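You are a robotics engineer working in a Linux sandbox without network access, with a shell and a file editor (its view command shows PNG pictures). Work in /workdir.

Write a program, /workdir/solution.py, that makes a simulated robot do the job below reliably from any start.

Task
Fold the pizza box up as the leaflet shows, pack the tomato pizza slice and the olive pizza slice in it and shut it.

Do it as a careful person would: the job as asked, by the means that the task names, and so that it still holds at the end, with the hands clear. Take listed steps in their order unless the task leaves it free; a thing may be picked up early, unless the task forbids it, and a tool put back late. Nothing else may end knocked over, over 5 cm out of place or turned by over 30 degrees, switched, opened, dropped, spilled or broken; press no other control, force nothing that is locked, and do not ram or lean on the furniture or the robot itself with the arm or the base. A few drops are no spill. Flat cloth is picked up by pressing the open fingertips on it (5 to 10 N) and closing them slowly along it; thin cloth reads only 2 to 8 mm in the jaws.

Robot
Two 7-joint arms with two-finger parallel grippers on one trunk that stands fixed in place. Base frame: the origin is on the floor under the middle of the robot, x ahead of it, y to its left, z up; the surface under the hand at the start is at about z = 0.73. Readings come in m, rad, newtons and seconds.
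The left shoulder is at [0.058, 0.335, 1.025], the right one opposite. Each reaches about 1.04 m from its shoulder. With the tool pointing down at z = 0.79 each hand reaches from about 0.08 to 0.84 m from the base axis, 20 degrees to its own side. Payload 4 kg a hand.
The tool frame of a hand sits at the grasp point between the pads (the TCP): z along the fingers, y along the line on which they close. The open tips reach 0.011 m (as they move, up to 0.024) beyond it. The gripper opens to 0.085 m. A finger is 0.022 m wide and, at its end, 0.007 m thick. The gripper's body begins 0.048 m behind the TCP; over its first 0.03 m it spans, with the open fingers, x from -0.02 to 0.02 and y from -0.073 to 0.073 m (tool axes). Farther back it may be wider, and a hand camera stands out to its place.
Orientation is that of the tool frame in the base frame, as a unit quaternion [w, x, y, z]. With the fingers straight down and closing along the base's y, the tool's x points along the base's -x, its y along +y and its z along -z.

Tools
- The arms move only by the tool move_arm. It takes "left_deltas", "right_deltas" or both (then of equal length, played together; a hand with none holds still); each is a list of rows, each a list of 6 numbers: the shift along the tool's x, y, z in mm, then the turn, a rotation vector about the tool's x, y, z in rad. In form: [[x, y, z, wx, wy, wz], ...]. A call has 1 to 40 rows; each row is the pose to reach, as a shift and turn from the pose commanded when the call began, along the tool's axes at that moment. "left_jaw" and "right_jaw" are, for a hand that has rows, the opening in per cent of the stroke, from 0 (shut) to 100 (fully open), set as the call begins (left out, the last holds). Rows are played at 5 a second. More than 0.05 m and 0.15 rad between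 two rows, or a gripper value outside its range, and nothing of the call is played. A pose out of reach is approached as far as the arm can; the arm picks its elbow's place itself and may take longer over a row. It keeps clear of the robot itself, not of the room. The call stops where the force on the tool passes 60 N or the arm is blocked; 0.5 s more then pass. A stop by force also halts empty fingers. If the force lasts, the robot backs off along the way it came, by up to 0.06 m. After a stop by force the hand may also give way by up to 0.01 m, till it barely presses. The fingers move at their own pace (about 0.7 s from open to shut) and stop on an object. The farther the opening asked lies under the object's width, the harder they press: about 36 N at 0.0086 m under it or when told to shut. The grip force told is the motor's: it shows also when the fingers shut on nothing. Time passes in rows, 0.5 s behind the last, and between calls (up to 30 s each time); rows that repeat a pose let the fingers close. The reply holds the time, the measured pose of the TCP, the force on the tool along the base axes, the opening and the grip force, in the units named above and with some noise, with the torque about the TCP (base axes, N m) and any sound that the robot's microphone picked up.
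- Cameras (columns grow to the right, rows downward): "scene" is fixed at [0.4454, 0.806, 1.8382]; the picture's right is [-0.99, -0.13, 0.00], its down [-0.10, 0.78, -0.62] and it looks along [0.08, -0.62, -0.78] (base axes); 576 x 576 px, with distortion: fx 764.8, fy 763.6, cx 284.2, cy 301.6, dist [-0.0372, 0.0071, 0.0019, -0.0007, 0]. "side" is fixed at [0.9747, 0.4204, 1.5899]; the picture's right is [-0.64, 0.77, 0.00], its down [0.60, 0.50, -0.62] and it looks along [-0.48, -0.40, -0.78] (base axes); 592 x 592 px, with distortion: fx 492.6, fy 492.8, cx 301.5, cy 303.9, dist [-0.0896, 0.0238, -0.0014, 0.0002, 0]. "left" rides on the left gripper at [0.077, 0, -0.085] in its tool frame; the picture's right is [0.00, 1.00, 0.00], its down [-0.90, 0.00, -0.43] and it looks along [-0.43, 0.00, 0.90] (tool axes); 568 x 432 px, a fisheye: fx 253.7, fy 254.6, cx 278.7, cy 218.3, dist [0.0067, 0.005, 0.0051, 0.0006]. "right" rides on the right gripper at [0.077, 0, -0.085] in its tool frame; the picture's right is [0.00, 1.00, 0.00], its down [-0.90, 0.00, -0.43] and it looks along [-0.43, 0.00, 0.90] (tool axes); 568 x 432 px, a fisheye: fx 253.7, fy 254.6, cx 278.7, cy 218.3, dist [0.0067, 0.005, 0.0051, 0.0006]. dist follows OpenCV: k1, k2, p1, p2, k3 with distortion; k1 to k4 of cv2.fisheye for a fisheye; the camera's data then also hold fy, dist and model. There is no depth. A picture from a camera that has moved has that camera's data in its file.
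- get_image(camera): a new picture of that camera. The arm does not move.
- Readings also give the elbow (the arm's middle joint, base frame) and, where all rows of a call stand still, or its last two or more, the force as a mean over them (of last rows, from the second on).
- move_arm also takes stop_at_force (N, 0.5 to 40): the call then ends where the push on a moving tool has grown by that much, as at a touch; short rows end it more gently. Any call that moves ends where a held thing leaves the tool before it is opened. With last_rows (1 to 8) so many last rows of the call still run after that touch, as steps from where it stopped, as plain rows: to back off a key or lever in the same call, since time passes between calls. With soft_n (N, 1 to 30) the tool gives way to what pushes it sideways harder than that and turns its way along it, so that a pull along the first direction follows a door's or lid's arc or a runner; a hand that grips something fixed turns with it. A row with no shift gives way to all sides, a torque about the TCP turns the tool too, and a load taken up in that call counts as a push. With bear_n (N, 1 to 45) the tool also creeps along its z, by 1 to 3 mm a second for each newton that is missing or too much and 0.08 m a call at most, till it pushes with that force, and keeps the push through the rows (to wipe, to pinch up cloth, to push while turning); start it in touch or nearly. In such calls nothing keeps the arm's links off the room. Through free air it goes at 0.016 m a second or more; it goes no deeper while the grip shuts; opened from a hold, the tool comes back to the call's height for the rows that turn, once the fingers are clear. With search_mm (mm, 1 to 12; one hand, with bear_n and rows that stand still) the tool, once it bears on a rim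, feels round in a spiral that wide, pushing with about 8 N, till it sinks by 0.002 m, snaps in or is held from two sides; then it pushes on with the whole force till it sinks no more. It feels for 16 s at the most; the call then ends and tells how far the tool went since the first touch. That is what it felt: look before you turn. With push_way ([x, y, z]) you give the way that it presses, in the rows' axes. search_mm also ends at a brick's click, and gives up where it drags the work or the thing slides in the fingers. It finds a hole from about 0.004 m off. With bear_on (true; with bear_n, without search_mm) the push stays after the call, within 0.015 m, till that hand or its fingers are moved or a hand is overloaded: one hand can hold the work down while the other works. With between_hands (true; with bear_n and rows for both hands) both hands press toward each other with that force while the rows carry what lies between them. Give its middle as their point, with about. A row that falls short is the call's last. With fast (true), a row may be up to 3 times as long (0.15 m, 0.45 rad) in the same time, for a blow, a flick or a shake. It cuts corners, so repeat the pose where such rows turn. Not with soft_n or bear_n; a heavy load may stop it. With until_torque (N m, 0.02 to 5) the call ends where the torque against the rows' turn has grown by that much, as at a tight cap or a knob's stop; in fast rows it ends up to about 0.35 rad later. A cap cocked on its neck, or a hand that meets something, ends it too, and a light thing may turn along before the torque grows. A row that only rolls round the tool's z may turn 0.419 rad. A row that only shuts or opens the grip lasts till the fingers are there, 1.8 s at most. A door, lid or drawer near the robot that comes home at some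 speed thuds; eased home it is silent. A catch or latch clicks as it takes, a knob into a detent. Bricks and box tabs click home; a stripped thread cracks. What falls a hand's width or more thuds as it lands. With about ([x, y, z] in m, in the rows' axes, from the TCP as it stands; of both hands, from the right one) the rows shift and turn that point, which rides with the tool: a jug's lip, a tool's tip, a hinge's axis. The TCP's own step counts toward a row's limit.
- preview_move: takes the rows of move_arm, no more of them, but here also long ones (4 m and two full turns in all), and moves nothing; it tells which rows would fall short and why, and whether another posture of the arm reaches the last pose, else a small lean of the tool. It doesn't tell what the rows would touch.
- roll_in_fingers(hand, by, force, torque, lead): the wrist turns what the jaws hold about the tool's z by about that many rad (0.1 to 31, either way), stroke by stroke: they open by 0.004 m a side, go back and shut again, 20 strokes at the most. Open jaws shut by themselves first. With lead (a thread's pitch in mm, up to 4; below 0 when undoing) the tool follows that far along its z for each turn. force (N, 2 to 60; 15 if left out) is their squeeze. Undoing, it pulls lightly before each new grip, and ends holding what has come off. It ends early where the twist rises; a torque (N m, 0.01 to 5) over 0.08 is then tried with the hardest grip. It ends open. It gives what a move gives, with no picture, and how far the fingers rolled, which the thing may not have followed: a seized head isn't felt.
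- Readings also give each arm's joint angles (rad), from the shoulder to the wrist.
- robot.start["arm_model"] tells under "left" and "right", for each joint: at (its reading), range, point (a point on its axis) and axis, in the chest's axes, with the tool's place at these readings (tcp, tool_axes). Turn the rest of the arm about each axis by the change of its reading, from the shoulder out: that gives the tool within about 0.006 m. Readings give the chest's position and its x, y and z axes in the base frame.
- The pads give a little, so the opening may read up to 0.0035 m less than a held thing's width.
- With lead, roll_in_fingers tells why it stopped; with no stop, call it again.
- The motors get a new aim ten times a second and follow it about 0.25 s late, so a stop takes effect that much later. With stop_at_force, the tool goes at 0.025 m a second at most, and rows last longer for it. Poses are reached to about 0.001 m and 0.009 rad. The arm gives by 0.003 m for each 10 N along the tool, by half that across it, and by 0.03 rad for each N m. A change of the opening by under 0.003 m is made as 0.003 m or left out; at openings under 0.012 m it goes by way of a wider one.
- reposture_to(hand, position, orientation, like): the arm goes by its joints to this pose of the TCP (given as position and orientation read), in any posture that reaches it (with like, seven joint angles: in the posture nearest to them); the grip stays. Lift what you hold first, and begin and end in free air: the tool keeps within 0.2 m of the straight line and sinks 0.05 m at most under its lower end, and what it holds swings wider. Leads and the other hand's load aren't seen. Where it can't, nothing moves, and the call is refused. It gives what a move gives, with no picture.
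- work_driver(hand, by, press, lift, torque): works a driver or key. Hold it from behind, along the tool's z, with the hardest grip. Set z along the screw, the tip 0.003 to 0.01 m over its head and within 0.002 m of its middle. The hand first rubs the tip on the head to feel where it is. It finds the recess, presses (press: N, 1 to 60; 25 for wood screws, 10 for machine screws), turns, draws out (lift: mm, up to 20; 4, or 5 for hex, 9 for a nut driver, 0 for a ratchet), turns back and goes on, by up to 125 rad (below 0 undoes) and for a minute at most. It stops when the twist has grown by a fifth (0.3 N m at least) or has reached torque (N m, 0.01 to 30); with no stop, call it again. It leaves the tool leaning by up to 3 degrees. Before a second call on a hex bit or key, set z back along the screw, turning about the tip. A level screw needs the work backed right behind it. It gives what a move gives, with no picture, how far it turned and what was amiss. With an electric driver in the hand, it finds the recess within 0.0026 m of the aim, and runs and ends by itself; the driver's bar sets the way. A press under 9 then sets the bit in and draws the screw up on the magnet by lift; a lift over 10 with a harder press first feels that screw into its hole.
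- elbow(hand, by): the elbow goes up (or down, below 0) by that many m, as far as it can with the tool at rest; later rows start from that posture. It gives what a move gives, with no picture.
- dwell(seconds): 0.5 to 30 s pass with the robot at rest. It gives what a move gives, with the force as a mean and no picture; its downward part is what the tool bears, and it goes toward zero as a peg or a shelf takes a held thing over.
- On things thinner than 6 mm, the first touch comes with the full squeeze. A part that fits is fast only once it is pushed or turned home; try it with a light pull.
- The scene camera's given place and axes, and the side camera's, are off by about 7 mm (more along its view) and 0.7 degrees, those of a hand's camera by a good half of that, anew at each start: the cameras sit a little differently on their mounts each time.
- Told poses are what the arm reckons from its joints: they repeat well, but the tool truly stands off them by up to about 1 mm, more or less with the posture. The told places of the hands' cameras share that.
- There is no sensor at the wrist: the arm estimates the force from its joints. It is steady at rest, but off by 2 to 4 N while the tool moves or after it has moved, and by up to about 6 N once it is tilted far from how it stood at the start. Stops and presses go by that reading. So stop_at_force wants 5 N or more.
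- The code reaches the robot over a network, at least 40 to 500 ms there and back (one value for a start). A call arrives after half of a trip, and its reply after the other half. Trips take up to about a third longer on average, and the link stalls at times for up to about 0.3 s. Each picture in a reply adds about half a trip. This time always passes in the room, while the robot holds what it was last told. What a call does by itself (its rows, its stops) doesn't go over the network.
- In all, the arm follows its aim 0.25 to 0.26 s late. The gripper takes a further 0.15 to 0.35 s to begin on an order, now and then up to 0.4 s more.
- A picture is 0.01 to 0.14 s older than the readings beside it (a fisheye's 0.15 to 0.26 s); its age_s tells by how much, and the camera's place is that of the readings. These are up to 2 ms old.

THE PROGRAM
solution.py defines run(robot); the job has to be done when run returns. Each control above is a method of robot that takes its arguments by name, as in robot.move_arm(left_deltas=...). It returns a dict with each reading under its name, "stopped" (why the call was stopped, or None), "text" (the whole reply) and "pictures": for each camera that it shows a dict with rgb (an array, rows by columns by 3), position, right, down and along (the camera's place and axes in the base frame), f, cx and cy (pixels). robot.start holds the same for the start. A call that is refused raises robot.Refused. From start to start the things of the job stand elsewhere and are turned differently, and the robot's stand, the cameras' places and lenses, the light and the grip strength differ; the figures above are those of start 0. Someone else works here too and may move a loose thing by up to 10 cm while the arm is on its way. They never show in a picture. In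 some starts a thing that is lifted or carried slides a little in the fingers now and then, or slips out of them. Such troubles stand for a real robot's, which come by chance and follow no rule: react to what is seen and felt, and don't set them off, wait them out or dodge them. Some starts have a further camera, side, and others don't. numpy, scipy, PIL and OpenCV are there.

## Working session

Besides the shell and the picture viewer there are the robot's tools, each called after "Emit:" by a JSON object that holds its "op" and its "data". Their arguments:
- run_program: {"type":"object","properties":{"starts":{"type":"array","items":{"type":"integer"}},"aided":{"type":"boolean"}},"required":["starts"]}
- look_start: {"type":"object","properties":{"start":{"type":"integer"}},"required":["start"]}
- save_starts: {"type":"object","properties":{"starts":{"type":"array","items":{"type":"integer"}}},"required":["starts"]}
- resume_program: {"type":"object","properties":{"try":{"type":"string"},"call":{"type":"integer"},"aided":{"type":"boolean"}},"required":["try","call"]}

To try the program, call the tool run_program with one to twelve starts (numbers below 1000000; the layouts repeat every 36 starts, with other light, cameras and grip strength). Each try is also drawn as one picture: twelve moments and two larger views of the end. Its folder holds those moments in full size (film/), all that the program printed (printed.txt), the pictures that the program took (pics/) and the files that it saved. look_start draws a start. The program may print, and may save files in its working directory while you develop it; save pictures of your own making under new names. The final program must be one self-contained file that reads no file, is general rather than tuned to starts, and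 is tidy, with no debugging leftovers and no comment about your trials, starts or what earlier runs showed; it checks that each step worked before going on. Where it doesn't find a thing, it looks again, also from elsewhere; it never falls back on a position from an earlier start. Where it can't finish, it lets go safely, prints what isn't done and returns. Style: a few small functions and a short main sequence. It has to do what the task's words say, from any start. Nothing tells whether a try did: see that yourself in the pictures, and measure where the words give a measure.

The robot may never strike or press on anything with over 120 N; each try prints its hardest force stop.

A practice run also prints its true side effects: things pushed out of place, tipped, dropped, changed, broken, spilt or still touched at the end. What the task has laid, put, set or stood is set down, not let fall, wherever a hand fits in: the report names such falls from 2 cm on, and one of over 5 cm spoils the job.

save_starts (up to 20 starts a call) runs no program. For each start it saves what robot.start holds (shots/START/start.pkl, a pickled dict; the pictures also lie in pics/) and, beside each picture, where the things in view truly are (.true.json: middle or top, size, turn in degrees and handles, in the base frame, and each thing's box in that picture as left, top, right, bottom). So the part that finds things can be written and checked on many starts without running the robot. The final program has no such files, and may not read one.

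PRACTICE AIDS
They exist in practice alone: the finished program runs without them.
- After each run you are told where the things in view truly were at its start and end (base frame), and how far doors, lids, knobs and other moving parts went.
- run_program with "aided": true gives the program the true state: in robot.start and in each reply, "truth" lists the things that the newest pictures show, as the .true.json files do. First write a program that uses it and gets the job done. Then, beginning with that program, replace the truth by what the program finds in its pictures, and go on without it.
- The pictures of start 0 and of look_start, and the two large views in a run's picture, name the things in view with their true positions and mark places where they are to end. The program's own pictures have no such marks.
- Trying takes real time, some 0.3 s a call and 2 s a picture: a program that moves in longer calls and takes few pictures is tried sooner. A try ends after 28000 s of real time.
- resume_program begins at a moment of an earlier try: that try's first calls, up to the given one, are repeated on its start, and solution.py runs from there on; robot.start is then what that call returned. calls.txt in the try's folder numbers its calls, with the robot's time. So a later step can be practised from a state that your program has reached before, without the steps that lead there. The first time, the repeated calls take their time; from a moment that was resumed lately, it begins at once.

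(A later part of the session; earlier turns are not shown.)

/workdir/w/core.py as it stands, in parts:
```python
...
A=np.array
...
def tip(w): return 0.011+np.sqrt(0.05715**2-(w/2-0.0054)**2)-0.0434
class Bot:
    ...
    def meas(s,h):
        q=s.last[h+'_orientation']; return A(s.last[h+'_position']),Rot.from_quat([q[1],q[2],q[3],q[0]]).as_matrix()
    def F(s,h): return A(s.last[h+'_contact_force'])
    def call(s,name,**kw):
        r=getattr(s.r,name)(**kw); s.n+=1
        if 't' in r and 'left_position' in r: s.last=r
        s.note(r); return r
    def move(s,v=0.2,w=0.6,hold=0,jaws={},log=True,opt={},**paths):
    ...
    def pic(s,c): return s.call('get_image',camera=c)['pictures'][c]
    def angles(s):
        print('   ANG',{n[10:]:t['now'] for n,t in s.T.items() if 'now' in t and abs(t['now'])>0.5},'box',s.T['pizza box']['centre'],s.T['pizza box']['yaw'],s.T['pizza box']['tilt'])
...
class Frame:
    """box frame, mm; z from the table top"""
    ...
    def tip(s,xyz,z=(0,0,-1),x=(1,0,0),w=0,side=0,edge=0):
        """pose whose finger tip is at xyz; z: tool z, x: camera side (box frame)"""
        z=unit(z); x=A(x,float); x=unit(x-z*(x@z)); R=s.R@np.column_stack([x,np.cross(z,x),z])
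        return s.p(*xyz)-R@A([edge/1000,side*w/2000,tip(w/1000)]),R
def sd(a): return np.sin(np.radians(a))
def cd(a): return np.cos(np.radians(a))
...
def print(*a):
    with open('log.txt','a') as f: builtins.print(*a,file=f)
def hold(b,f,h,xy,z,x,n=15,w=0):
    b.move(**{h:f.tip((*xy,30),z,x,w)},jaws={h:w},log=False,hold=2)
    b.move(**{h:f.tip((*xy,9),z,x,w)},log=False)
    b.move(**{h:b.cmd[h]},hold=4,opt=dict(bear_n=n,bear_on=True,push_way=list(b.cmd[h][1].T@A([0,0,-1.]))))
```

```bash
cd /workdir; d=$(ls -d runs/* | tail -1); cut -c1-250 $d/log.txt
```

```text
2 t5 left [ 0.4379 -0.0582  0.781 ] err [1.  0.3 1. ] 0.004 F [-0.2  1.4 -0.9] w 0.0852  
2 t5 right [ 0.2592 -0.102   0.8009] err [-0.2  0.2 -0.2] 0.003 F [-1.3  0.1  1.2] w 0.0852  
[0.834, 0.459, -0.021, 2.3, 0.03, 0.384, 0.686] [0.281, 1.326, -1.103, 1.011, 0.703, 1.51, 2.035]
5 t10 left [ 0.4369 -0.0697  0.7454] err [ 0.1 -1.2 -3.6] 0.005 F [-4.2  5.5 25.7] w 0.0856  
   ANG {} box [0.367, -0.083, 0.731] 180.0 0
6 t11 right [ 0.2605 -0.1025  0.7435] err [-0.2 -0.2 -0.1] 0.003 F [-1.   0.7  1.6] w 0.0852  
7 t13 right [ 0.2647 -0.1019  0.7439] err [4.  0.4 0.3] 0.002 F [-2.   0.4  0.4] w 0.0852  
   ANG {} box [0.367, -0.083, 0.731] 180.0 0
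8 t14 right [ 0.2682 -0.1028  0.7593] err [ 3.5 -0.9  0.4] 0.000 F [-2.2  1.2  0. ] w 0.0852  
   ANG {} box [0.367, -0.083, 0.731] 180.0 0
9 t16 right [ 0.2611 -0.1022  0.7434] err [ 0.4  0.1 -0.2] 0.003 F [-1.7  1.5  3.8] w 0.0852  
10 t18 right [ 0.2671 -0.1022  0.7433] err [ 6.4  0.1 -0.3] 0.001 F [-3.8  2.3  2.1] w 0.0852  
   ANG {} box [0.368, -0.083, 0.731] 180.0 0
11 t19 right [ 0.2719 -0.1018  0.7584] err [4.8 0.4 0.1] 0.002 F [-2.1  0.8  0.5] w 0.0852  
   ANG {} box [0.368, -0.084, 0.731] 180.0 0
12 t20 right [ 0.2596 -0.1027  0.7455] err [-0.4 -0.4 -0.7] 0.003 F [ 0.  -0.9  3. ] w 0.0852  
13 t22 right [ 0.2675 -0.1037  0.7459] err [ 7.5 -1.4 -0.3] 0.006 F [-4.6  0.7  2.4] w 0.0852  
   ANG {} box [0.368, -0.084, 0.731] 180.0 0
14 t24 right [ 0.2732 -0.103   0.7607] err [ 5.7  0.7 -0.2] 0.005 F [-0.3  0.9  0. ] w 0.0852  
   ANG {} box [0.369, -0.084, 0.731] 180.0 0
15 t25 right [ 0.2608 -0.1024  0.7421] err [-0.6 -0.1  1. ] 0.006 F [-2.1 -0.2  3.9] w 0.0856  
16 t27 right [ 0.2662 -0.1024  0.7413] err [ 4.8 -0.1  0.2] 0.007 F [-3.4  0.5  2. ] w 0.0856  
   ANG {} box [0.369, -0.084, 0.731] 180.0 0
17 t28 right [ 0.2729 -0.1017  0.7562] err [ 6.7  0.7 -0.1] 0.002 F [-1.   0.   0.2] w 0.0852  
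   ANG {} box [0.369, -0.084, 0.731] 180.0 0
18 t30 right [ 0.2599 -0.103   0.7434] err [-0.8 -0.7 -0.2] 0.005 F [-1.5 -0.2  0.8] w 0.0852  
19 t32 right [ 0.2687 -0.104   0.7437] err [ 8.  -1.7  0.1] 0.008 F [-6.4  0.7  0.9] w 0.0852  
   ANG {} box [0.369, -0.084, 0.731] 180.0 0
20 t33 right [ 0.2766 -0.1033  0.7586] err [ 7.9  0.7 -0.1] 0.008 F [-1.9 -0.4 -0.3] w 0.0852  
   ANG {} box [0.369, -0.085, 0.731] -180.0 0
   ANG {} box [0.369, -0.085, 0.731] -180.0 0
23 t36 right [ 0.2834 -0.102   0.7614] err [-0.3  0.4  0.1] 0.001 F [-0.7 -1.9  0. ] w 0.0852  
   ANG {} box [0.369, -0.085, 0.731] -180.0 0
   ANG {} box [0.369, -0.085, 0.731] -180.0 0
   ANG {} box [0.369, -0.085, 0.731] -180.0 0
   ANG {} box [0.369, -0.085, 0.731] -180.0 0
   ANG {} box [0.369, -0.085, 0.731] -180.0 0
   ANG {} box [0.369, -0.085, 0.731] -180.0 0
   ANG {} box [0.369, -0.085, 0.731] -180.0 0
30 t50 right [ 0.3164 -0.1023  0.7607] err [ 0.2  0.3 -0.6] 0.001 F [-1.3 -1.8  0.5] w 0.0852  
   ANG {} box [0.369, -0.085, 0.731] -180.0 0
   ANG {} box [0.369, -0.085, 0.731] -180.0 0
   ANG {} box [0.369, -0.085, 0.731] -180.0 0
   ANG {} box [0.369, -0.085, 0.731] -180.0 0
   ANG {} box [0.369, -0.085, 0.731] -180.0 0
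   ANG {} box [0.369, -0.085, 0.731] -180.0 0
   ANG {} box [0.369, -0.085, 0.731] -180.0 0
   ANG {} box [0.37, -0.085, 0.731] -180.0 0
   ANG {} box [0.37, -0.085, 0.731] 180.0 0
   ANG {} box [0.37, -0.085, 0.731] 180.0 0
```

```bash
cd /workdir; cat > w/e3.py <<'E'
def run(robot):
    b=Bot(robot)
    b.pic('scene')
    t=b.T['pizza box']; f=Frame(t['centre'],179.6)
    hz=(sd(25),0,-cd(25))
    b.move(left=f.tip((-65,-25,40),hz,(1,0,0),85),right=f.tip((150,-15,60),x=(0,-1,0)),jaws={'left':85,'right':0},log=False)
    hold(b,f,'left',(-65,-15),hz,(1,0,0),35,85)
    now=lambda:b.T['pizza box right side']['now']
    Y=-15
    for face,tilt,n,v in (('x',0,10,0.02),('x',0,18,0.02),('x',0,18,0.1),('x',4,12,0.02),('x',-5,12,0.02),('y',0,10,0.02),('y',0,18,0.02),('y',0,18,0.1),('y',5,12,0.02),('c',0,12,0.02)):
        zz=(-sd(tilt),0,-cd(tilt))
        xx={'x':(1,0,0),'y':(0,-1,0),'c':(1,-1,0)}[face]; half={'x':11,'y':7,'c':13}[face]
        f=Frame(b.T['pizza box']['centre'],179.6)
        P=lambda x,z:f.tip((x+half,Y,z+half*abs(sd(tilt))),zz,xx)
        b.move(right=[P(150,25),P(147,5),P(147,-0.3)],hold=1,log=False)
        f0=b.F('right'); p0=b.meas('right')[0]
        b.move(right=P(130,-0.3),v=0.01,opt=dict(stop_at_force=n),log=False); a0=now()
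        p,R=b.cmd['right']; f1=b.F('right')
        d=f.R@A([-1.,0,0]); p=p+d*n*0.00015
        b.move(right=[(p+d*0.0003+A([0,0,0.004]),R),(p+d*0.0013+A([0,0,0.01]),R)],v=v,log=False); a1=now(); f2=b.F('right')
        b.move(right=P(150,25),log=False)
        print(face,tilt,n,v,'F',f0,f1,f2,'x',f.R.T@(p-f.c)*1000,'ang',a0,a1,now(),b.T['pizza box']['centre'])
        if now()>0.5:
            b.move(right=[P(115,25),P(115,0)],log=False,hold=1); print('flat',now(),b.F('right')); b.move(right=P(115,25),log=False)
    # overhang
    b.move(left=f.tip((-65,-15,30),hz,(1,0,0),85),right=f.tip((150,150,100)),log=False)
    b.pic('right');b.pic('left')
E
cat w/core.py w/e3.py > solution.py
```

```text
(no output)
```

Emit:
{"op": "run_program", "data": {"starts": [4], "aided": true}}

```text
start 4: the program ran to its end; ended at 93 s after 52 calls; force stops 0; side effects: none; picture: runs/009_start4/film.png
truly, at the start (base frame, m): pizza box middle [0.367, -0.083, 0.731], turned 180.0 degrees; tomato pizza slice middle [0.317, 0.289, 0.75], turned 62.0 degrees; pizza box inside top [0.367, -0.084, 0.732], turned 180.0 degrees; olive pizza slice middle [0.394, 0.251, 0.75], turned 67.0 degrees; serving board middle [0.355, 0.27, 0.736], turned -26.0 degrees; bottle pump middle [0.501, 0.57, 0.796], turned 0.0 degrees; pizza box left side middle [0.484, -0.084, 0.731], turned to 0.0 degrees (shut 90.0, open 0.0); pizza box left front ear middle [0.485, 0.038, 0.731], turned to -0.0 degrees (shut 90.0, open 0.0); pizza box left back ear middle [0.483, -0.204, 0.731], turned to 0.0 degrees (shut 90.0, open 0.0); pizza box front wall middle [0.368, 0.038, 0.731], turned to -0.0 degrees (shut 90.0, open 0.0); pizza box back wall middle [0.366, -0.204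, 0.731], turned to -0.0 degrees (shut 90.0, open 0.0); pizza box leaflet middle [0.732, -0.117, 0.863], turned -72.0 degrees; pizza box wall top middle [0.368, 0.066, 0.731], turned to -0.0 degrees (shut 90.0, open 0.0); pizza box inner wall middle [0.369, 0.094, 0.731], turned to -0.0 degrees (shut 90.0, open 0.0); pizza box right side middle [0.25, -0.082, 0.731], turned to 0.0 degrees (shut 90.0, open 0.0); palm brush middle [0.58, 0.575, 0.774], turned 90.0 degrees
truly, at the end (base frame, m): pizza box middle [0.375, -0.086, 0.731], turned 180.0 degrees; tomato pizza slice middle [0.317, 0.289, 0.75], turned 62.0 degrees; pizza box inside top [0.375, -0.087, 0.732], turned 180.0 degrees; olive pizza slice middle [0.394, 0.251, 0.75], turned 67.0 degrees; pizza box left side middle [0.492, -0.086, 0.731], turned to 0.2 degrees (shut 90.0, open 0.0); pizza box left front ear middle [0.491, 0.035, 0.731], turned to 0.1 degrees (shut 90.0, open 0.0); pizza box front wall middle [0.375, 0.035, 0.731], turned to 0.0 degrees (shut 90.0, open 0.0); pizza box right back ear middle [0.258, -0.206, 0.731], turned to 0.5 degrees (shut 90.0, open 0.0); pizza box left back ear middle [0.491, -0.206, 0.731], turned to 0.1 degrees (shut 90.0, open 0.0); pizza box wall top middle [0.375, 0.063, 0.731], turned to -0.0 degrees (shut 90.0, open 0.0); pizza box back wall middle [0.374, -0.207, 0.731], turned to 0.0 degrees (shut 90.0, open 0.0); pizza box right lid wing middle [0.266, -0.328, 0.731], turned to -0.0 degrees (shut 90.0, open 0.0); pizza box inner wall middle [0.375, 0.091, 0.731], turned to -0.0 degrees (shut 90.0, open 0.0); pizza box right side middle [0.257, -0.086, 0.731], turned to -0.0 degrees (shut 90.0, open 0.0); pizza box lid middle [0.374, -0.324, 0.731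], turned to -0.0 degrees (shut 90.0, open 0.0); pizza box right front ear middle [0.258, 0.035, 0.731], turned to 0.2 degrees (shut 90.0, open 0.0)
truly, parts that move: pizza box left side turns from 90 (shut) to 0 (open) degrees: 0 at the start, 0 to 0.2 on the way, 0.2 at the end; pizza box left front ear turns from 90 (shut) to 0 (open) degrees: -0 at the start, -0 to 0.1 on the way, 0.1 at the end; pizza box left back ear turns from 90 (shut) to 0 (open) degrees: 0 at the start, 0 to 0.1 on the way, 0.1 at the end; pizza box front wall turns from 90 (shut) to 0 (open) degrees: -0 at the start, -0 to -0 on the way, 0 at the end; pizza box back wall turns from 90 (shut) to 0 (open) degrees: -0 at the start, -0 to 0.1 on the way, 0 at the end; pizza box wall top turns from 90 (shut) to 0 (open) degrees: -0 at the start, -0 to -0 on the way, -0 at the end; pizza box inner wall turns from 90 (shut) to 0 (open) degrees: -0 at the start, -0 to -0 on the way, -0 at the end; pizza box right side turns from 90 (shut) to 0 (open) degrees: 0 at the start, -0.1 to 10.8 on the way, -0 at the end
```

```bash
cd /workdir; d=$(ls -d runs/* | tail -1); cut -c1-250 $d/log.txt
```

```text
5 t10 left [ 0.4366 -0.0689  0.7451] err [-0.2 -0.4 -3.9] 0.009 F [-7.6  9.  34.6] w 0.0856  
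x 0 10 0.02 F [-1.  -0.2  1.7] [-1.3  0.6  1.5] [-1.1 -0.2  0.2] x [149.4031 -14.2469  24.3   ] ang 0.0 0.0 0.0 [0.371, -0.085, 0.731]
x 0 18 0.02 F [-0.2 -0.6  3.1] [0.4 0.2 1.7] [-1.   0.3 -0.4] x [148.7066 -14.7434  24.2   ] ang -0.0 -0.0 -0.0 [0.374, -0.086, 0.731]
x 0 18 0.1 F [-0.8 -0.3  1.9] [-0.5  0.1  1. ] [-1.5  0.3  0.7] x [150.608  -14.9301  24.2   ] ang 0.0 0.5 0.5 [0.375, -0.086, 0.731]
x 4 12 0.02 F [-0.8  1.3  2.7] [-2.4  0.8  1.7] [-0.7 -0.4  0.8] x [154.11   -15.2119  24.8   ] ang -0.0 1.2 1.2 [0.375, -0.086, 0.731]
flat -0.1 [-1.6  1.5  6.9]
x -5 12 0.02 F [ 0.5 -1.1  2.3] [ 0.  -1.5  1.1] [-1.  -0.2 -0.3] x [150.7094 -15.1357  24.9   ] ang -0.0 0.9 0.9 [0.375, -0.086, 0.731]
flat -0.0 [-0.4 -0.3  4.2]
y 0 10 0.02 F [-1.9  0.4  2.4] [-4.4  0.1  1.4] [-9.   0.5 -1. ] x [147.6095 -15.1594  24.    ] ang -0.0 10.8 -0.0 [0.375, -0.086, 0.731]
y 0 18 0.02 F [-0.3  0.6  0.4] [-3.2  0.3  6.8] [-0.3 -0.1 -0.2] x [134.3    -15.      24.1943] ang -0.1 -0.0 -0.0 [0.375, -0.086, 0.731]
y 0 18 0.1 F [-0.2  1.1  1.7] [-2.6  1.1  6. ] [0.5 0.8 0.6] x [134.3    -15.      24.1943] ang -0.1 -0.0 -0.0 [0.375, -0.086, 0.731]
y 5 12 0.02 F [-1.4  0.4  1.5] [-4.3 -0.6  3.6] [-2.7 -1.2  1.6] x [137.3348 -15.      24.7112] ang -0.0 -0.0 -0.0 [0.375, -0.086, 0.731]
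c 0 12 0.02 F [-0.5  0.3  1.6] [-5.3  0.3  6.5] [-0.7  0.5 -1.2] x [141.2    -15.      24.1943] ang -0.1 -0.0 -0.0 [0.374, -0.086, 0.731]
```

```bash
cd /workdir; cat > w/e3.py <<'E'
def run(robot):
    b=Bot(robot)
    b.pic('scene')
    t=b.T['pizza box']; f=Frame(t['centre'],179.6)
    hz=(sd(25),0,-cd(25))
    b.move(left=f.tip((-65,-25,40),hz,(1,0,0),85),right=f.tip((150,-15,60),x=(0,-1,0)),jaws={'left':85,'right':0},log=False)
    hold(b,f,'left',(-65,-15),hz,(1,0,0),35,85)
    now=lambda:b.T['pizza box right side']['now']
    Y=-15
    def edge():
        return np.mean([ (f.R.T@(A(t['centre'])-f.c))[0]*1000-x for n,x in (('pizza box',0),('pizza box left side',-117.1),('pizza box front wall',0),('pizza box back wall',0),('pizza box inner wall',0),('pizza box wall top',0),('pizza box left back ear',-116.6),('pizza box left front ear',-116.7)) for t in [b.T[n]]])+143
    def trial(face,tilt,dep,v,z0=-0.5,up=10,back=True):
        zz=(-sd(tilt),0,-cd(tilt))
        xx={'x':(1,0,0),'y':(0,-1,0),'c':(1,-1,0)}[face]; half={'x':11,'y':7,'c':13}[face]
        P=lambda x,z:f.tip((x+half,Y,z+half*abs(sd(tilt))),zz,xx)
        e=edge()
        b.move(right=[P(e+6,25),P(e+4,5),P(e+4,z0)],hold=1,log=False); f0=b.F('right')
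        b.move(right=P(e-dep,z0),v=0.02,log=False); a0=now(); f1=b.F('right'); x1=(f.R.T@(b.meas('right')[0]-f.c)*1000)-A([half+e,0,24.5])
        b.move(right=[P(e-dep-1.0,up)],v=v,log=False); a1=now(); f2=b.F('right')
        if not back and a1>7: return P,e
        b.move(right=P(e+6,up),v=0.02,log=False)
        print(face,tilt,dep,v,z0,'F',f0,f1,f2,'x',x1.round(1),'ang',a0,a1,now(),'e %.1f'%e)
        if now()>0.3:
            b.move(right=[P(150,25),P(115,25),P(115,0)],log=False,hold=1); b.move(right=P(115,25),log=False)
    for face in 'yx':
        for dep in (1,2,3,4,5):
            trial(face,0,dep,0.05)
    for dep in (2,3,4): trial('y',0,dep,0.01)
    for dep in (2,3,4): trial('y',4,dep,0.05)
    for dep in (2,3,4): trial('y',-8,dep,0.05)
    for dep in (3,4,2,3,4,5):
        r=trial('y',0,dep,0.05,back=False)
        if r: break
    P,e=r; h=e-52
    b.move(right=[P(h+49*cd(a),49*sd(a)) for a in (20,30)],v=0.03); print(now())
    b.move(right=[P(h+41,18)],v=0.03); print(now())
    for a in (45,60,75,90,105,120,135,150):
        x=h+(18/np.tan(np.radians(a))+1.5 if a<=90 else 52*cd(a)+1)
        b.move(right=P(x,18),v=0.03,hold=3,log=False); a1=now(); F=b.F('right')
        b.move(right=P(h+(52 if a<60 else 40),10),v=0.05,log=False); print(a,a1,'->',now(),F)
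        if a in (90,135): b.pic('scene')
    for k in range(2): b.call('dwell',seconds=15); b.angles()
E
cat w/core.py w/e3.py > solution.py
```

```text
(no output)
```

Emit:
{"op": "run_program", "data": {"starts": [4], "aided": true}}

```text
start 4: the program ran to its end; ended at 220 s after 118 calls; force stops 0; side effects: pizza box is still touched; picture: runs/010_start4/film.png
truly, at the start (base frame, m): pizza box middle [0.367, -0.083, 0.731], turned 180.0 degrees; tomato pizza slice middle [0.317, 0.289, 0.75], turned 62.0 degrees; pizza box inside top [0.367, -0.084, 0.732], turned 180.0 degrees; olive pizza slice middle [0.394, 0.251, 0.75], turned 67.0 degrees; serving board middle [0.355, 0.27, 0.736], turned -26.0 degrees; bottle pump middle [0.501, 0.57, 0.796], turned 0.0 degrees; pizza box left side middle [0.484, -0.084, 0.731], turned to 0.0 degrees (shut 90.0, open 0.0); pizza box left front ear middle [0.485, 0.038, 0.731], turned to -0.0 degrees (shut 90.0, open 0.0); pizza box left back ear middle [0.483, -0.204, 0.731], turned to 0.0 degrees (shut 90.0, open 0.0); pizza box front wall middle [0.368, 0.038, 0.731], turned to -0.0 degrees (shut 90.0, open 0.0); pizza box back wall middle [0.366, -0.204, 0.731], turned to -0.0 degrees (shut 90.0, open 0.0); pizza box leaflet middle [0.732, -0.117, 0.863], turned -72.0 degrees; pizza box wall top middle [0.368, 0.066, 0.731], turned to -0.0 degrees (shut 90.0, open 0.0); pizza box inner wall middle [0.369, 0.094, 0.731], turned to -0.0 degrees (shut 90.0, open 0.0); pizza box right side middle [0.25, -0.082, 0.731], turned to 0.0 degrees (shut 90.0, open 0.0); palm brush middle [0.58, 0.575, 0.774], turned 90.0 degrees
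truly, at the end (base frame, m): pizza box middle [0.371, -0.087, 0.731], turned 180.0 degrees; tomato pizza slice middle [0.317, 0.289, 0.75], turned 62.0 degrees; pizza box inside top [0.371, -0.088, 0.732], turned 180.0 degrees; olive pizza slice middle [0.394, 0.251, 0.75], turned 67.0 degrees; pizza box right side middle [0.254, -0.086, 0.731], turned to -0.0 degrees (shut 90.0, open 0.0); pizza box left side middle [0.488, -0.088, 0.731], turned to 0.2 degrees (shut 90.0, open 0.0); pizza box right front ear middle [0.255, 0.035, 0.732], turned to 0.9 degrees (shut 90.0, open 0.0); pizza box left front ear middle [0.489, 0.034, 0.731], turned to 0.1 degrees (shut 90.0, open 0.0); pizza box front wall middle [0.372, 0.034, 0.731], turned to 0.0 degrees (shut 90.0, open 0.0); pizza box right back ear middle [0.254, -0.206, 0.731], turned to 1.0 degrees (shut 90.0, open 0.0); pizza box left back ear middle [0.487, -0.208, 0.731], turned to 0.2 degrees (shut 90.0, open 0.0); pizza box wall top middle [0.372, 0.062, 0.731], turned to -0.0 degrees (shut 90.0, open 0.0); pizza box back wall middle [0.37, -0.208, 0.731], turned to 0.1 degrees (shut 90.0, open 0.0); pizza box inner wall middle [0.373, 0.09, 0.731], turned to -0.0 degrees (shut 90.0, open 0.0); pizza box left lid wing middle [0.478, -0.329, 0.731], turned to 0.0 degrees (shut 90.0, open 0.0); pizza box lid middle [0.37, -0.325, 0.731], turned to -0.1 degrees (shut 90.0, open 0.0)
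truly, parts that move: pizza box left side turns from 90 (shut) to 0 (open) degrees: 0 at the start, 0 to 0.2 on the way, 0.2 at the end; pizza box left front ear turns from 90 (shut) to 0 (open) degrees: -0 at the start, -0 to 0.1 on the way, 0.1 at the end; pizza box left back ear turns from 90 (shut) to 0 (open) degrees: 0 at the start, 0 to 0.2 on the way, 0.2 at the end; pizza box front wall turns from 90 (shut) to 0 (open) degrees: -0 at the start, -0 to -0 on the way, 0 at the end; pizza box back wall turns from 90 (shut) to 0 (open) degrees: -0 at the start, -0 to 0.1 on the way, 0.1 at the end; pizza box wall top turns from 90 (shut) to 0 (open) degrees: -0 at the start, -0 to -0 on the way, -0 at the end; pizza box inner wall turns from 90 (shut) to 0 (open) degrees: -0 at the start, -0 to -0 on the way, -0 at the end; pizza box right side turns from 90 (shut) to 0 (open) degrees: 0 at the start, 0 to 11 on the way, -0 at the end
```

```bash
cd /workdir; d=$(ls -d runs/* | tail -1); cut -c1-250 $d/log.txt
```

```text
5 t10 left [ 0.4366 -0.0689  0.7451] err [-0.2 -0.4 -3.9] 0.009 F [-7.6  9.  34.6] w 0.0856  
y 0 1 0.05 -0.5 F [-1.2  0.8  2.3] [-1.5  0.6  1.4] [-0.9  0.2 -0.8] x [ -0.1 -15.1  -0.4] ang -0.0 -0.0 -0.0 e 142.6
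y 0 2 0.05 -0.5 F [ 0.  -0.6  1.5] [-1.8 -0.7  1.3] [-0.4  0.  -0.8] x [ -1.3 -15.3  -0. ] ang -0.0 0.4 0.4 e 142.0
y 0 3 0.05 -0.5 F [-0.3  0.1  1.3] [-3.7  1.   2.3] [-1.2  0.8  0.5] x [ -1.6 -14.6  -0.3] ang -0.0 -0.0 -0.0 e 141.8
y 0 4 0.05 -0.5 F [-1.6 -0.7  1.8] [-7.4  1.4  1.3] [-2.2 -0.8 -0.5] x [ -1.8 -14.5  -0.4] ang 0.2 -0.0 -0.0 e 141.3
y 0 5 0.05 -0.5 F [-0.6 -1.1  1.5] [-7.5 -1.2  1.1] [-5.9 -1.5 -1.6] x [ -2.2 -14.5  -0.6] ang 0.0 11.0 -0.0 e 141.1
x 0 1 0.05 -0.5 F [ 0.4 -1.6  1.1] [-2.2 -0.7 -0.2] [-0.2 -0.7 -1.8] x [ -0.1 -14.9  -0.5] ang 0.0 1.2 1.2 e 140.7
x 0 2 0.05 -0.5 F [-1.9  0.9  4.1] [-4.5  0.3  2.6] [-0.9  0.9  0.4] x [ -0.2 -14.3  -0.4] ang -0.0 0.9 0.9 e 140.4
x 0 3 0.05 -0.5 F [-2.   0.6  2.8] [-6.5  1.   2.4] [-1.5 -1.3 -0.8] x [  0.  -14.6  -0.6] ang -0.0 0.2 0.2 e 140.2
x 0 4 0.05 -0.5 F [ 0.5 -0.4  1.4] [-8.   0.1  3.3] [-0.1  0.9  0. ] x [ -0.4 -14.6  -0.6] ang -0.0 0.1 0.1 e 140.2
x 0 5 0.05 -0.5 F [0.3 0.3 2.2] [-8.7  0.5  4.4] [-7.5  1.5 -0.5] x [ -0.5 -14.3  -0.3] ang -0.0 10.0 -0.0 e 140.1
y 0 2 0.01 -0.5 F [-1.3 -0.9  2.7] [-3.7 -1.5  2.2] [-0.5 -0.8  0.7] x [ -1.4 -15.1  -0.6] ang -0.0 0.2 0.2 e 139.7
y 0 3 0.01 -0.5 F [-1.3  0.6  3.6] [-4.6 -0.6  1.5] [-2.  -0.4 -0.8] x [ -1.6 -14.5  -0.2] ang 0.1 -0.0 -0.0 e 139.6
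y 0 4 0.01 -0.5 F [-0.1  0.8  3. ] [-4.3  1.5  0.9] [-4.   1.4 -2.5] x [ -1.7 -15.1  -0. ] ang -0.0 10.2 -0.0 e 139.4
y 4 2 0.05 -0.5 F [-0.9  0.   1.3] [-1.7  0.8  0.8] [-1.2  0.6 -1.2] x [  0.1 -14.8   0.3] ang -0.0 -0.0 -0.0 e 139.4
y 4 3 0.05 -0.5 F [-2.1  0.5 -0.4] [-3.5  0.7 -0.2] [-1.2 -0.1 -1.1] x [ -0.5 -14.7   0.3] ang -0.0 0.3 0.3 e 139.4
y 4 4 0.05 -0.5 F [-1.1 -0.7  2.4] [-6.5 -0.1  1.7] [-1.3 -2.   1.4] x [ -0.6 -14.7  -0.2] ang 0.0 -0.0 -0.0 e 139.3
y -8 2 0.05 -0.5 F [-0.9  2.4  2. ] [-3.7  1.7  2.2] [-0.6  0.2  0.9] x [ -4.8 -14.6   0.3] ang 0.0 0.5 0.5 e 139.3
y -8 3 0.05 -0.5 F [-1.   1.   2.2] [-4.9  0.4  1.4] [-1.6  0.8 -1.3] x [ -5.2 -14.6   0.6] ang -0.0 0.1 0.1 e 139.2
y -8 4 0.05 -0.5 F [1.2 0.8 2.6] [-3.   0.5  2.4] [ 0.  -0.4 -0.4] x [ -5.  -14.5  -0.1] ang -0.0 -0.0 -0.0 e 139.2
y 0 3 0.05 -0.5 F [-0.9  0.6  0.9] [-5.3  0.6  1.9] [-2.6  0.7  0.1] x [ -1.6 -14.8  -0.5] ang -0.0 -0.0 -0.0 e 139.1
97 t145 right [ 0.2302 -0.067   0.7788] err [-0.4  0.  -0.2] 0.003 F [-1.1  0.   0. ] w 0.0  
-0.0
98 t146 right [ 0.232  -0.0676  0.7718] err [-0.  -0.5 -0.7] 0.005 F [-1.7 -0.6  2.5] w 0.0  
-0.0
45 -0.0 -> -0.0 [-2.5 -1.   1.7]
60 -0.0 -> -0.0 [-1.3  0.2  0.5]
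75 -0.0 -> -0.0 [-1.8  0.5  0. ]
90 -0.0 -> -0.0 [-2.3  0.4  0.9]
105 -0.0 -> -0.0 [-2.3 -0.7  0.5]
120 -0.0 -> -0.0 [-0.7 -0.1  1.4]
135 -0.0 -> -0.0 [-1.4  0.4 -1.3]
150 -0.0 -> -0.0 [-2.1  1.4  0.8]
   ANG {'right front ear': 0.9, 'right back ear': 1.0} box [0.371, -0.087, 0.731] 180.0 0
   ANG {'right front ear': 0.9, 'right back ear': 1.0} box [0.371, -0.087, 0.731] 180.0 0
```

```bash
cd /workdir; python3 - <<'E'
s=open('w/e3.py').read()
a=s.index("    for face in 'yx':");c=s.index("    b.move(right=[P(h+41,18)]")
s=s[:a]+'''    for face in 'yx':
        for dep in (4,5,6,7,8,10):
            trial(face,0,dep,0.01)
    for dep in (5,7): trial('x',0,dep,0.02,z0=-2)
    for dep in (5,7): trial('x',0,dep,0.02,z0=0.5)
    for dep in (6,7,5,6,7,5):
        r=trial('x',0,dep,0.01,back=False)
        if r: break
    P,e=r; h=e-52
    for a in (20,30,40):
        b.move(right=[P(h+(52-dep)*cd(a),(52-dep)*sd(a)*0.9)],v=0.02,log=False); print(a,now(),b.F('right'))
'''+s[c:].replace("P(h+41,18)","P(h+24,18)")
open('w/e3.py','w').write(s)
E
cat w/core.py w/e3.py > solution.py
```

```text
(no output)
```

Emit:
{"op": "run_program", "data": {"starts": [4], "aided": true}}

```text
start 4: the program ran to its end; ended at 201 s after 96 calls; force stops 0; side effects: pizza box is still touched; picture: runs/011_start4/film.png
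truly, at the start (base frame, m): pizza box middle [0.367, -0.083, 0.731], turned 180.0 degrees; tomato pizza slice middle [0.317, 0.289, 0.75], turned 62.0 degrees; pizza box inside top [0.367, -0.084, 0.732], turned 180.0 degrees; olive pizza slice middle [0.394, 0.251, 0.75], turned 67.0 degrees; serving board middle [0.355, 0.27, 0.736], turned -26.0 degrees; bottle pump middle [0.501, 0.57, 0.796], turned 0.0 degrees; pizza box left side middle [0.484, -0.084, 0.731], turned to 0.0 degrees (shut 90.0, open 0.0); pizza box left front ear middle [0.485, 0.038, 0.731], turned to -0.0 degrees (shut 90.0, open 0.0); pizza box left back ear middle [0.483, -0.204, 0.731], turned to 0.0 degrees (shut 90.0, open 0.0); pizza box front wall middle [0.368, 0.038, 0.731], turned to -0.0 degrees (shut 90.0, open 0.0); pizza box back wall middle [0.366, -0.204, 0.731], turned to -0.0 degrees (shut 90.0, open 0.0); pizza box leaflet middle [0.732, -0.117, 0.863], turned -72.0 degrees; pizza box wall top middle [0.368, 0.066, 0.731], turned to -0.0 degrees (shut 90.0, open 0.0); pizza box inner wall middle [0.369, 0.094, 0.731], turned to -0.0 degrees (shut 90.0, open 0.0); pizza box right side middle [0.25, -0.082, 0.731], turned to 0.0 degrees (shut 90.0, open 0.0); palm brush middle [0.58, 0.575, 0.774], turned 90.0 degrees
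truly, at the end (base frame, m): pizza box middle [0.375, -0.088, 0.731], turned 180.0 degrees; tomato pizza slice middle [0.317, 0.289, 0.75], turned 62.0 degrees; pizza box inside top [0.375, -0.089, 0.732], turned 180.0 degrees; olive pizza slice middle [0.394, 0.251, 0.75], turned 67.0 degrees; pizza box right side middle [0.258, -0.088, 0.731], turned to -0.0 degrees (shut 90.0, open 0.0); pizza box left side middle [0.492, -0.088, 0.731], turned to 0.2 degrees (shut 90.0, open 0.0); pizza box right front ear middle [0.259, 0.034, 0.731], turned to 0.0 degrees (shut 90.0, open 0.0); pizza box left front ear middle [0.492, 0.033, 0.731], turned to 0.1 degrees (shut 90.0, open 0.0); pizza box front wall middle [0.375, 0.033, 0.731], turned to 0.0 degrees (shut 90.0, open 0.0); pizza box left back ear middle [0.492, -0.208, 0.731], turned to 0.2 degrees (shut 90.0, open 0.0); pizza box right back ear middle [0.258, -0.208, 0.731], turned to 0.1 degrees (shut 90.0, open 0.0); pizza box wall top middle [0.375, 0.061, 0.731], turned to -0.0 degrees (shut 90.0, open 0.0); pizza box back wall middle [0.375, -0.209, 0.731], turned to 0.1 degrees (shut 90.0, open 0.0); pizza box inner wall middle [0.376, 0.089, 0.731], turned to -0.0 degrees (shut 90.0, open 0.0); pizza box left lid wing middle [0.483, -0.33, 0.731], turned to 0.0 degrees (shut 90.0, open 0.0); pizza box lid middle [0.375, -0.326, 0.731], turned to -0.1 degrees (shut 90.0, open 0.0)
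truly, parts that move: pizza box left side turns from 90 (shut) to 0 (open) degrees: 0 at the start, 0 to 0.2 on the way, 0.2 at the end; pizza box left front ear turns from 90 (shut) to 0 (open) degrees: -0 at the start, -0 to 0.1 on the way, 0.1 at the end; pizza box left back ear turns from 90 (shut) to 0 (open) degrees: 0 at the start, 0 to 0.2 on the way, 0.2 at the end; pizza box front wall turns from 90 (shut) to 0 (open) degrees: -0 at the start, -0 to -0 on the way, 0 at the end; pizza box back wall turns from 90 (shut) to 0 (open) degrees: -0 at the start, -0 to 0.1 on the way, 0.1 at the end; pizza box wall top turns from 90 (shut) to 0 (open) degrees: -0 at the start, -0 to -0 on the way, -0 at the end; pizza box inner wall turns from 90 (shut) to 0 (open) degrees: -0 at the start, -0 to -0 on the way, -0 at the end; pizza box right side turns from 90 (shut) to 0 (open) degrees: 0 at the start, -0.1 to 14.2 on the way, -0 at the end
```

```bash
cd /workdir; d=$(ls -d runs/* | tail -1); cut -c1-250 $d/log.txt
```

```text
5 t10 left [ 0.4371 -0.0694  0.7451] err [ 0.3 -0.9 -3.9] 0.011 F [-7.1  8.3 34.6] w 0.0859  
y 0 4 0.01 -0.5 F [-1.1  0.8  2.1] [-5.4  1.1  2.7] [-1.5  1.1 -0.5] x [ -2.1 -14.7  -0. ] ang -0.0 -0.0 -0.0 e 142.6
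y 0 5 0.01 -0.5 F [-0.3  1.3  2.5] [-7.5  1.6  2. ] [-5.8  0.4 -1.2] x [ -2.2 -14.3  -0. ] ang -0.0 10.2 -0.0 e 142.0
y 0 6 0.01 -0.5 F [-1.6  1.4  1.4] [-8.8  1.7  0.7] [-7.8  1.4 -1.7] x [ -2.2 -14.2  -0.2] ang -0.0 10.5 -0.0 e 141.5
y 0 7 0.01 -0.5 F [-0.7  0.9  1.9] [-10.5   1.8   1.8] [-7.9  1.5 -0.6] x [ -2.8 -13.8  -0.3] ang -0.0 10.8 -0.0 e 140.9
y 0 8 0.01 -0.5 F [-1.3 -2.3  2.7] [-11.6   0.5   5.4] [-1.6  0.3  0.4] x [ -3.6 -14.9  -0. ] ang -0.0 -0.0 -0.0 e 140.3
y 0 10 0.01 -0.5 F [ 0.1 -1.1  1.9] [-10.    0.3   3.2] [-1.4 -0.5 -1.5] x [ -5.5 -14.1   0.9] ang -0.1 -0.0 -0.0 e 140.3
x 0 4 0.01 -0.5 F [ 0.4 -2.3  2.7] [-7.5 -0.1  3.2] [-1.5 -1.7  0.1] x [ -0.6 -14.6  -0.9] ang -0.0 0.1 0.1 e 140.2
x 0 5 0.01 -0.5 F [-2.8  0.8  2.8] [-9.6  1.7  2.5] [-8.5  0.4 -0.3] x [ -0.6 -14.3  -0.5] ang -0.0 10.6 -0.0 e 140.1
x 0 6 0.01 -0.5 F [-2.3  0.4  3.4] [-13.2   2.1   3.7] [-10.4  -0.3   0.8] x [ -0.3 -14.4  -0.3] ang -0.0 9.9 -0.0 e 139.4
x 0 7 0.01 -0.5 F [-0.8  1.3  0.4] [-13.1   1.1   2.1] [-11.    0.3  -1.5] x [ -0.4 -14.8  -0.3] ang -0.0 10.1 -0.0 e 139.2
x 0 8 0.01 -0.5 F [-0.2 -0.3  3.5] [-15.1  -0.5   5.2] [-12.2  -0.9   0.5] x [ -0.8 -14.4  -0.2] ang -0.1 9.6 -0.0 e 138.9
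x 0 10 0.01 -0.5 F [-0.9  0.   2.1] [-17.6   0.9   4.1] [-22.9   0.6   0.3] x [ -1.4 -14.2  -0.4] ang -0.0 9.5 -0.0 e 138.2
x 0 5 0.02 -2 F [0.1 1.  6. ] [-9.9  0.1  9.5] [-7.8  1.1 -1.7] x [ -0.4 -15.1  -0.4] ang -0.0 9.8 -0.0 e 132.4
x 0 7 0.02 -2 F [-0.9  1.9  8.5] [-15.4   3.6  10.5] [-13.2   3.9  -0.4] x [ -0.2 -15.5  -0.3] ang -0.0 10.2 -0.0 e 132.4
x 0 5 0.02 0.5 F [-1.3 -0.3  2.4] [-10.5   0.4   2.2] [-1.6 -0.4 -0.3] x [ -0.6 -15.   -0.1] ang -0.0 -0.0 -0.0 e 132.8
x 0 7 0.02 0.5 F [ 0.6 -1.5  3.4] [-11.   -0.6   6. ] [-13.6   1.9   0.7] x [ -0.7 -15.   -0.3] ang -0.0 9.4 -0.0 e 133.1
20 14.2 [-13.    1.9   0.9]
30 -0.0 [-0.1 -0.5  0.2]
40 -0.0 [ 0.2 -1.2  0.5]
76 t127 right [ 0.251  -0.0664  0.7718] err [ 0.1  0.8 -0.7] 0.006 F [-0.3  0.2  3.2] w 0.0  
-0.0
45 -0.0 -> -0.0 [-0.6 -0.4  2. ]
60 -0.0 -> -0.0 [-1.1  0.4  0.5]
75 -0.0 -> -0.0 [-2.2  0.5  1.2]
90 -0.0 -> -0.0 [-1.6  0.8  1.5]
105 -0.0 -> -0.0 [-2.9 -0.3  1.2]
120 -0.0 -> -0.0 [-2.5  0.6  0. ]
135 -0.0 -> -0.0 [-2.2 -1.   1. ]
150 -0.0 -> -0.0 [-2.2 -0.8  0.6]
   ANG {} box [0.375, -0.088, 0.731] 180.0 0
   ANG {} box [0.375, -0.088, 0.731] 180.0 0
```

```bash
cd /workdir; cat > w/e3.py <<'E'
def run(robot):
    b=Bot(robot)
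    b.pic('scene')
    t=b.T['pizza box']; f=Frame(t['centre'],179.6)
    hz=(sd(25),0,-cd(25))
    b.move(left=f.tip((-65,-25,40),hz,(1,0,0),85),right=f.tip((150,-15,60)),jaws={'left':85,'right':0},log=False)
    hold(b,f,'left',(-65,-15),hz,(1,0,0),35,85)
    now=lambda:b.T['pizza box right side']['now']
    Y=-15
    def edge():
        return np.mean([ (f.R.T@(A(t['centre'])-f.c))[0]*1000-x for n,x in (('pizza box',0),('pizza box left side',-117.1),('pizza box front wall',0),('pizza box back wall',0),('pizza box inner wall',0),('pizza box wall top',0),('pizza box left back ear',-116.6),('pizza box left front ear',-116.7)) for t in [b.T[n]]])+143
    P=lambda x,z,t=0:f.tip((x,Y,z),(-sd(t),0,-cd(t)),(1,0,0),edge=-11)
    def stroke(dep,top,v,k=0,z0=-1.5,back=True):
        e=edge(); h=e-52; s=now()
        b.move(right=[P(e+5,5),P(e+4,z0),P(e-dep,z0)],v=0.02,log=False); f1=b.F('right')
        arc=lambda a:P(h+52*cd(a)-dep*min(1,max(0.2,(40-a)/20)),52*sd(a),k*max(0,a-3))
        b.move(right=[arc(a) for a in np.arange(4,top+.1,4)],v=v,log=False); a1=now(); f2=b.F('right')
        if back:
            p,R=b.cmd['right']
            if a1>3: b.move(right=[arc(a) for a in np.arange(top-4,3,-4)]+[P(e-dep,2.5)] if top<=12 else [P(h+52*cd(top)+4,52*sd(top)-3,k*(top-3))],v=0.02,log=False)
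            b.move(right=P(e+5,2.5 if top<=12 else 10),v=0.01 if top<=12 else 0.05,log=False)
        print('dep',dep,'top',top,'v',v,'k',k,'F',f1,f2,'ang',s,a1,now(),'e %.1f'%e)
        return a1
    def flat(): b.move(right=[P(150,40),P(115,40),P(115,0)],log=False,hold=1); b.move(right=[P(115,25),P(150,25)],log=False); print('flat',now())
    for k in (0,1):
        for dep in (6,8):
            stroke(dep,20,0.02,k); flat()
    for k in (0,1):
        stroke(6,4,0.02); stroke(6,20,0.02,k); flat()
    for top in (28,36,44):
        stroke(6,4,0.02); stroke(6,top,0.02,0.5)
    h=edge()-52
    b.move(right=P(h+54,8),log=False)
    for a in (60,75,90,105,120,135,150):
        x=h+(15/np.tan(np.radians(a))+1.5 if a<=90 else 52*cd(a)+1)
        b.move(right=P(x,8 if a==60 else 15),v=0.03,hold=3,log=False); a1=now(); F=b.F('right')
        b.move(right=P(h+45,8),v=0.05,log=False); print(a,a1,'->',now(),F)
        if a in (90,135): b.pic('scene')
    for k in range(2): b.call('dwell',seconds=15); b.angles()
E
cat w/core.py w/e3.py > solution.py
```

```text
(no output)
```

Emit:
{"op": "run_program", "data": {"starts": [4], "aided": true}}

```text
start 4: the program ran to its end; ended at 202 s after 91 calls; force stops 0; side effects: pizza box is still touched; picture: runs/012_start4/film.png
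truly, at the start (base frame, m): pizza box middle [0.367, -0.083, 0.731], turned 180.0 degrees; tomato pizza slice middle [0.317, 0.289, 0.75], turned 62.0 degrees; pizza box inside top [0.367, -0.084, 0.732], turned 180.0 degrees; olive pizza slice middle [0.394, 0.251, 0.75], turned 67.0 degrees; serving board middle [0.355, 0.27, 0.736], turned -26.0 degrees; bottle pump middle [0.501, 0.57, 0.796], turned 0.0 degrees; pizza box left side middle [0.484, -0.084, 0.731], turned to 0.0 degrees (shut 90.0, open 0.0); pizza box left front ear middle [0.485, 0.038, 0.731], turned to -0.0 degrees (shut 90.0, open 0.0); pizza box left back ear middle [0.483, -0.204, 0.731], turned to 0.0 degrees (shut 90.0, open 0.0); pizza box front wall middle [0.368, 0.038, 0.731], turned to -0.0 degrees (shut 90.0, open 0.0); pizza box back wall middle [0.366, -0.204, 0.731], turned to -0.0 degrees (shut 90.0, open 0.0); pizza box leaflet middle [0.732, -0.117, 0.863], turned -72.0 degrees; pizza box wall top middle [0.368, 0.066, 0.731], turned to -0.0 degrees (shut 90.0, open 0.0); pizza box inner wall middle [0.369, 0.094, 0.731], turned to -0.0 degrees (shut 90.0, open 0.0); pizza box right side middle [0.25, -0.082, 0.731], turned to 0.0 degrees (shut 90.0, open 0.0); palm brush middle [0.58, 0.575, 0.774], turned 90.0 degrees
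truly, at the end (base frame, m): pizza box middle [0.387, -0.089, 0.731], turned -179.0 degrees; tomato pizza slice middle [0.317, 0.289, 0.75], turned 62.0 degrees; pizza box inside top [0.387, -0.09, 0.732], turned -179.0 degrees; olive pizza slice middle [0.394, 0.251, 0.75], turned 67.0 degrees; pizza box left side middle [0.504, -0.086, 0.731], turned to 0.8 degrees (shut 90.0, open 0.0); pizza box right side middle [0.292, -0.091, 0.757], turned to 81.4 degrees (shut 90.0, open 0.0); pizza box right front ear middle [0.287, 0.03, 0.756], turned to -6.0 degrees (shut 90.0, open 0.0); pizza box left front ear middle [0.501, 0.035, 0.732], turned to 0.9 degrees (shut 90.0, open 0.0); pizza box front wall middle [0.384, 0.032, 0.731], turned to 0.3 degrees (shut 90.0, open 0.0); pizza box wall top middle [0.384, 0.06, 0.731], turned to -0.1 degrees (shut 90.0, open 0.0); pizza box left back ear middle [0.506, -0.206, 0.731], turned to 0.3 degrees (shut 90.0, open 0.0); pizza box back wall middle [0.39, -0.21, 0.731], turned to 0.1 degrees (shut 90.0, open 0.0); pizza box right back ear middle [0.292, -0.211, 0.756], turned to -5.9 degrees (shut 90.0, open 0.0); pizza box inner wall middle [0.383, 0.088, 0.731], turned to -0.1 degrees (shut 90.0, open 0.0); pizza box lid middle [0.392, -0.327, 0.731], turned to -0.1 degrees (shut 90.0, open 0.0); pizza box left lid wing middle [0.501, -0.328, 0.731], turned to 0.1 degrees (shut 90.0, open 0.0)
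truly, parts that move: pizza box left side turns from 90 (shut) to 0 (open) degrees: 0 at the start, 0 to 0.8 on the way, 0.8 at the end; pizza box left front ear turns from 90 (shut) to 0 (open) degrees: -0 at the start, -0 to 0.9 on the way, 0.9 at the end; pizza box left back ear turns from 90 (shut) to 0 (open) degrees: 0 at the start, 0 to 0.3 on the way, 0.3 at the end; pizza box front wall turns from 90 (shut) to 0 (open) degrees: -0 at the start, -0 to 0.7 on the way, 0.3 at the end; pizza box back wall turns from 90 (shut) to 0 (open) degrees: -0 at the start, -0 to 0.1 on the way, 0.1 at the end; pizza box wall top turns from 90 (shut) to 0 (open) degrees: -0 at the start, -0.1 to -0 on the way, -0.1 at the end; pizza box inner wall turns from 90 (shut) to 0 (open) degrees: -0 at the start, -0.1 to -0 on the way, -0.1 at the end; pizza box right side turns from 90 (shut) to 0 (open) degrees: 0 at the start, 0 to 146.6 on the way, 81.4 at the end
```

```bash
cd /workdir; d=$(ls -d runs/* | tail -1); cut -c1-250 $d/log.txt
```

```text
5 t9 left [ 0.4366 -0.0697  0.7452] err [-0.2 -1.2 -3.8] 0.006 F [-7.4  7.4 34.4] w 0.0856  
dep 6 top 20 v 0.02 k 0 F [-10.3   0.4   6. ] [-0.9  2.6  2.9] ang -0.0 0.4 0.4 e 142.7
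flat 0.3
dep 8 top 20 v 0.02 k 0 F [-13.8   0.8   8.2] [-12.7  -0.4   0.8] ang 0.3 20.3 4.3 e 140.6
flat 3.8
dep 6 top 20 v 0.02 k 1 F [-12.9   1.    6.4] [-8.6 -2.6 -0.7] ang 3.8 24.1 6.8 e 138.7
flat 5.2
dep 8 top 20 v 0.02 k 1 F [-13.7   1.6   5. ] [-7.4 -1.4 -0.4] ang 5.2 26.2 8.3 e 138.1
flat 6.1
dep 6 top 4 v 0.02 k 0 F [-12.2   2.3   5.2] [-10.9   1.2   1.3] ang 6.1 10.2 9.0 e 136.7
dep 6 top 20 v 0.02 k 0 F [-11.2   2.    4.9] [-5.1  0.9  1.1] ang 9.0 29.7 10.7 e 136.7
flat 7.0
dep 6 top 4 v 0.02 k 0 F [-11.7   2.1   5. ] [-8.6 -0.1  0.6] ang 7.0 11.5 9.9 e 136.7
dep 6 top 20 v 0.02 k 1 F [-11.2  -0.7   5.6] [-4.6  0.3 -0.8] ang 9.9 29.4 10.8 e 136.4
flat 7.0
dep 6 top 4 v 0.02 k 0 F [-11.9   1.3   3.9] [-10.9   2.   -0.4] ang 7.0 11.5 10.0 e 136.4
dep 6 top 28 v 0.02 k 0.5 F [-10.9   3.    3.7] [-3.1  0.4 -2.2] ang 10.0 32.9 12.0 e 136.1
dep 6 top 4 v 0.02 k 0 F [-11.7   2.6   4.3] [-9.9  2.3  0.1] ang 12.0 16.8 13.6 e 136.1
dep 6 top 36 v 0.02 k 0.5 F [-10.6   0.5   3.9] [-1.1 -2.   2. ] ang 13.6 12.5 12.5 e 136.1
dep 6 top 4 v 0.02 k 0 F [-11.7   0.8   6.3] [-9.4  1.4  2. ] ang 12.5 17.2 14.7 e 136.1
dep 6 top 44 v 0.02 k 0.5 F [-9.9  1.4  4. ] [-5.6 -0.4 -0.5] ang 14.7 45.1 18.2 e 136.1
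60 19.9 -> 17.6 [-33.5   0.   11.4]
75 69.8 -> 34.5 [-2.9 -1.   1.2]
90 76.7 -> 38.6 [-3.6  0.7  2.5]
105 93.8 -> 47.0 [-8.9  1.2  2.6]
120 132.7 -> 69.2 [-6.5  0.1  1.5]
135 139.3 -> 75.6 [-9.   0.6  4.7]
150 146.6 -> 81.5 [-11.9  -2.2   5.9]
   ANG {'left side': 0.8, 'left front ear': 0.9, 'right side': 81.5, 'right front ear': -6.0, 'right back ear': -5.9} box [0.388, -0.089, 0.731] -179.0 0
   ANG {'left side': 0.8, 'left front ear': 0.9, 'right side': 81.4, 'right front ear': -6.0, 'right back ear': -5.9} box [0.387, -0.089, 0.731] -179.0 0
```

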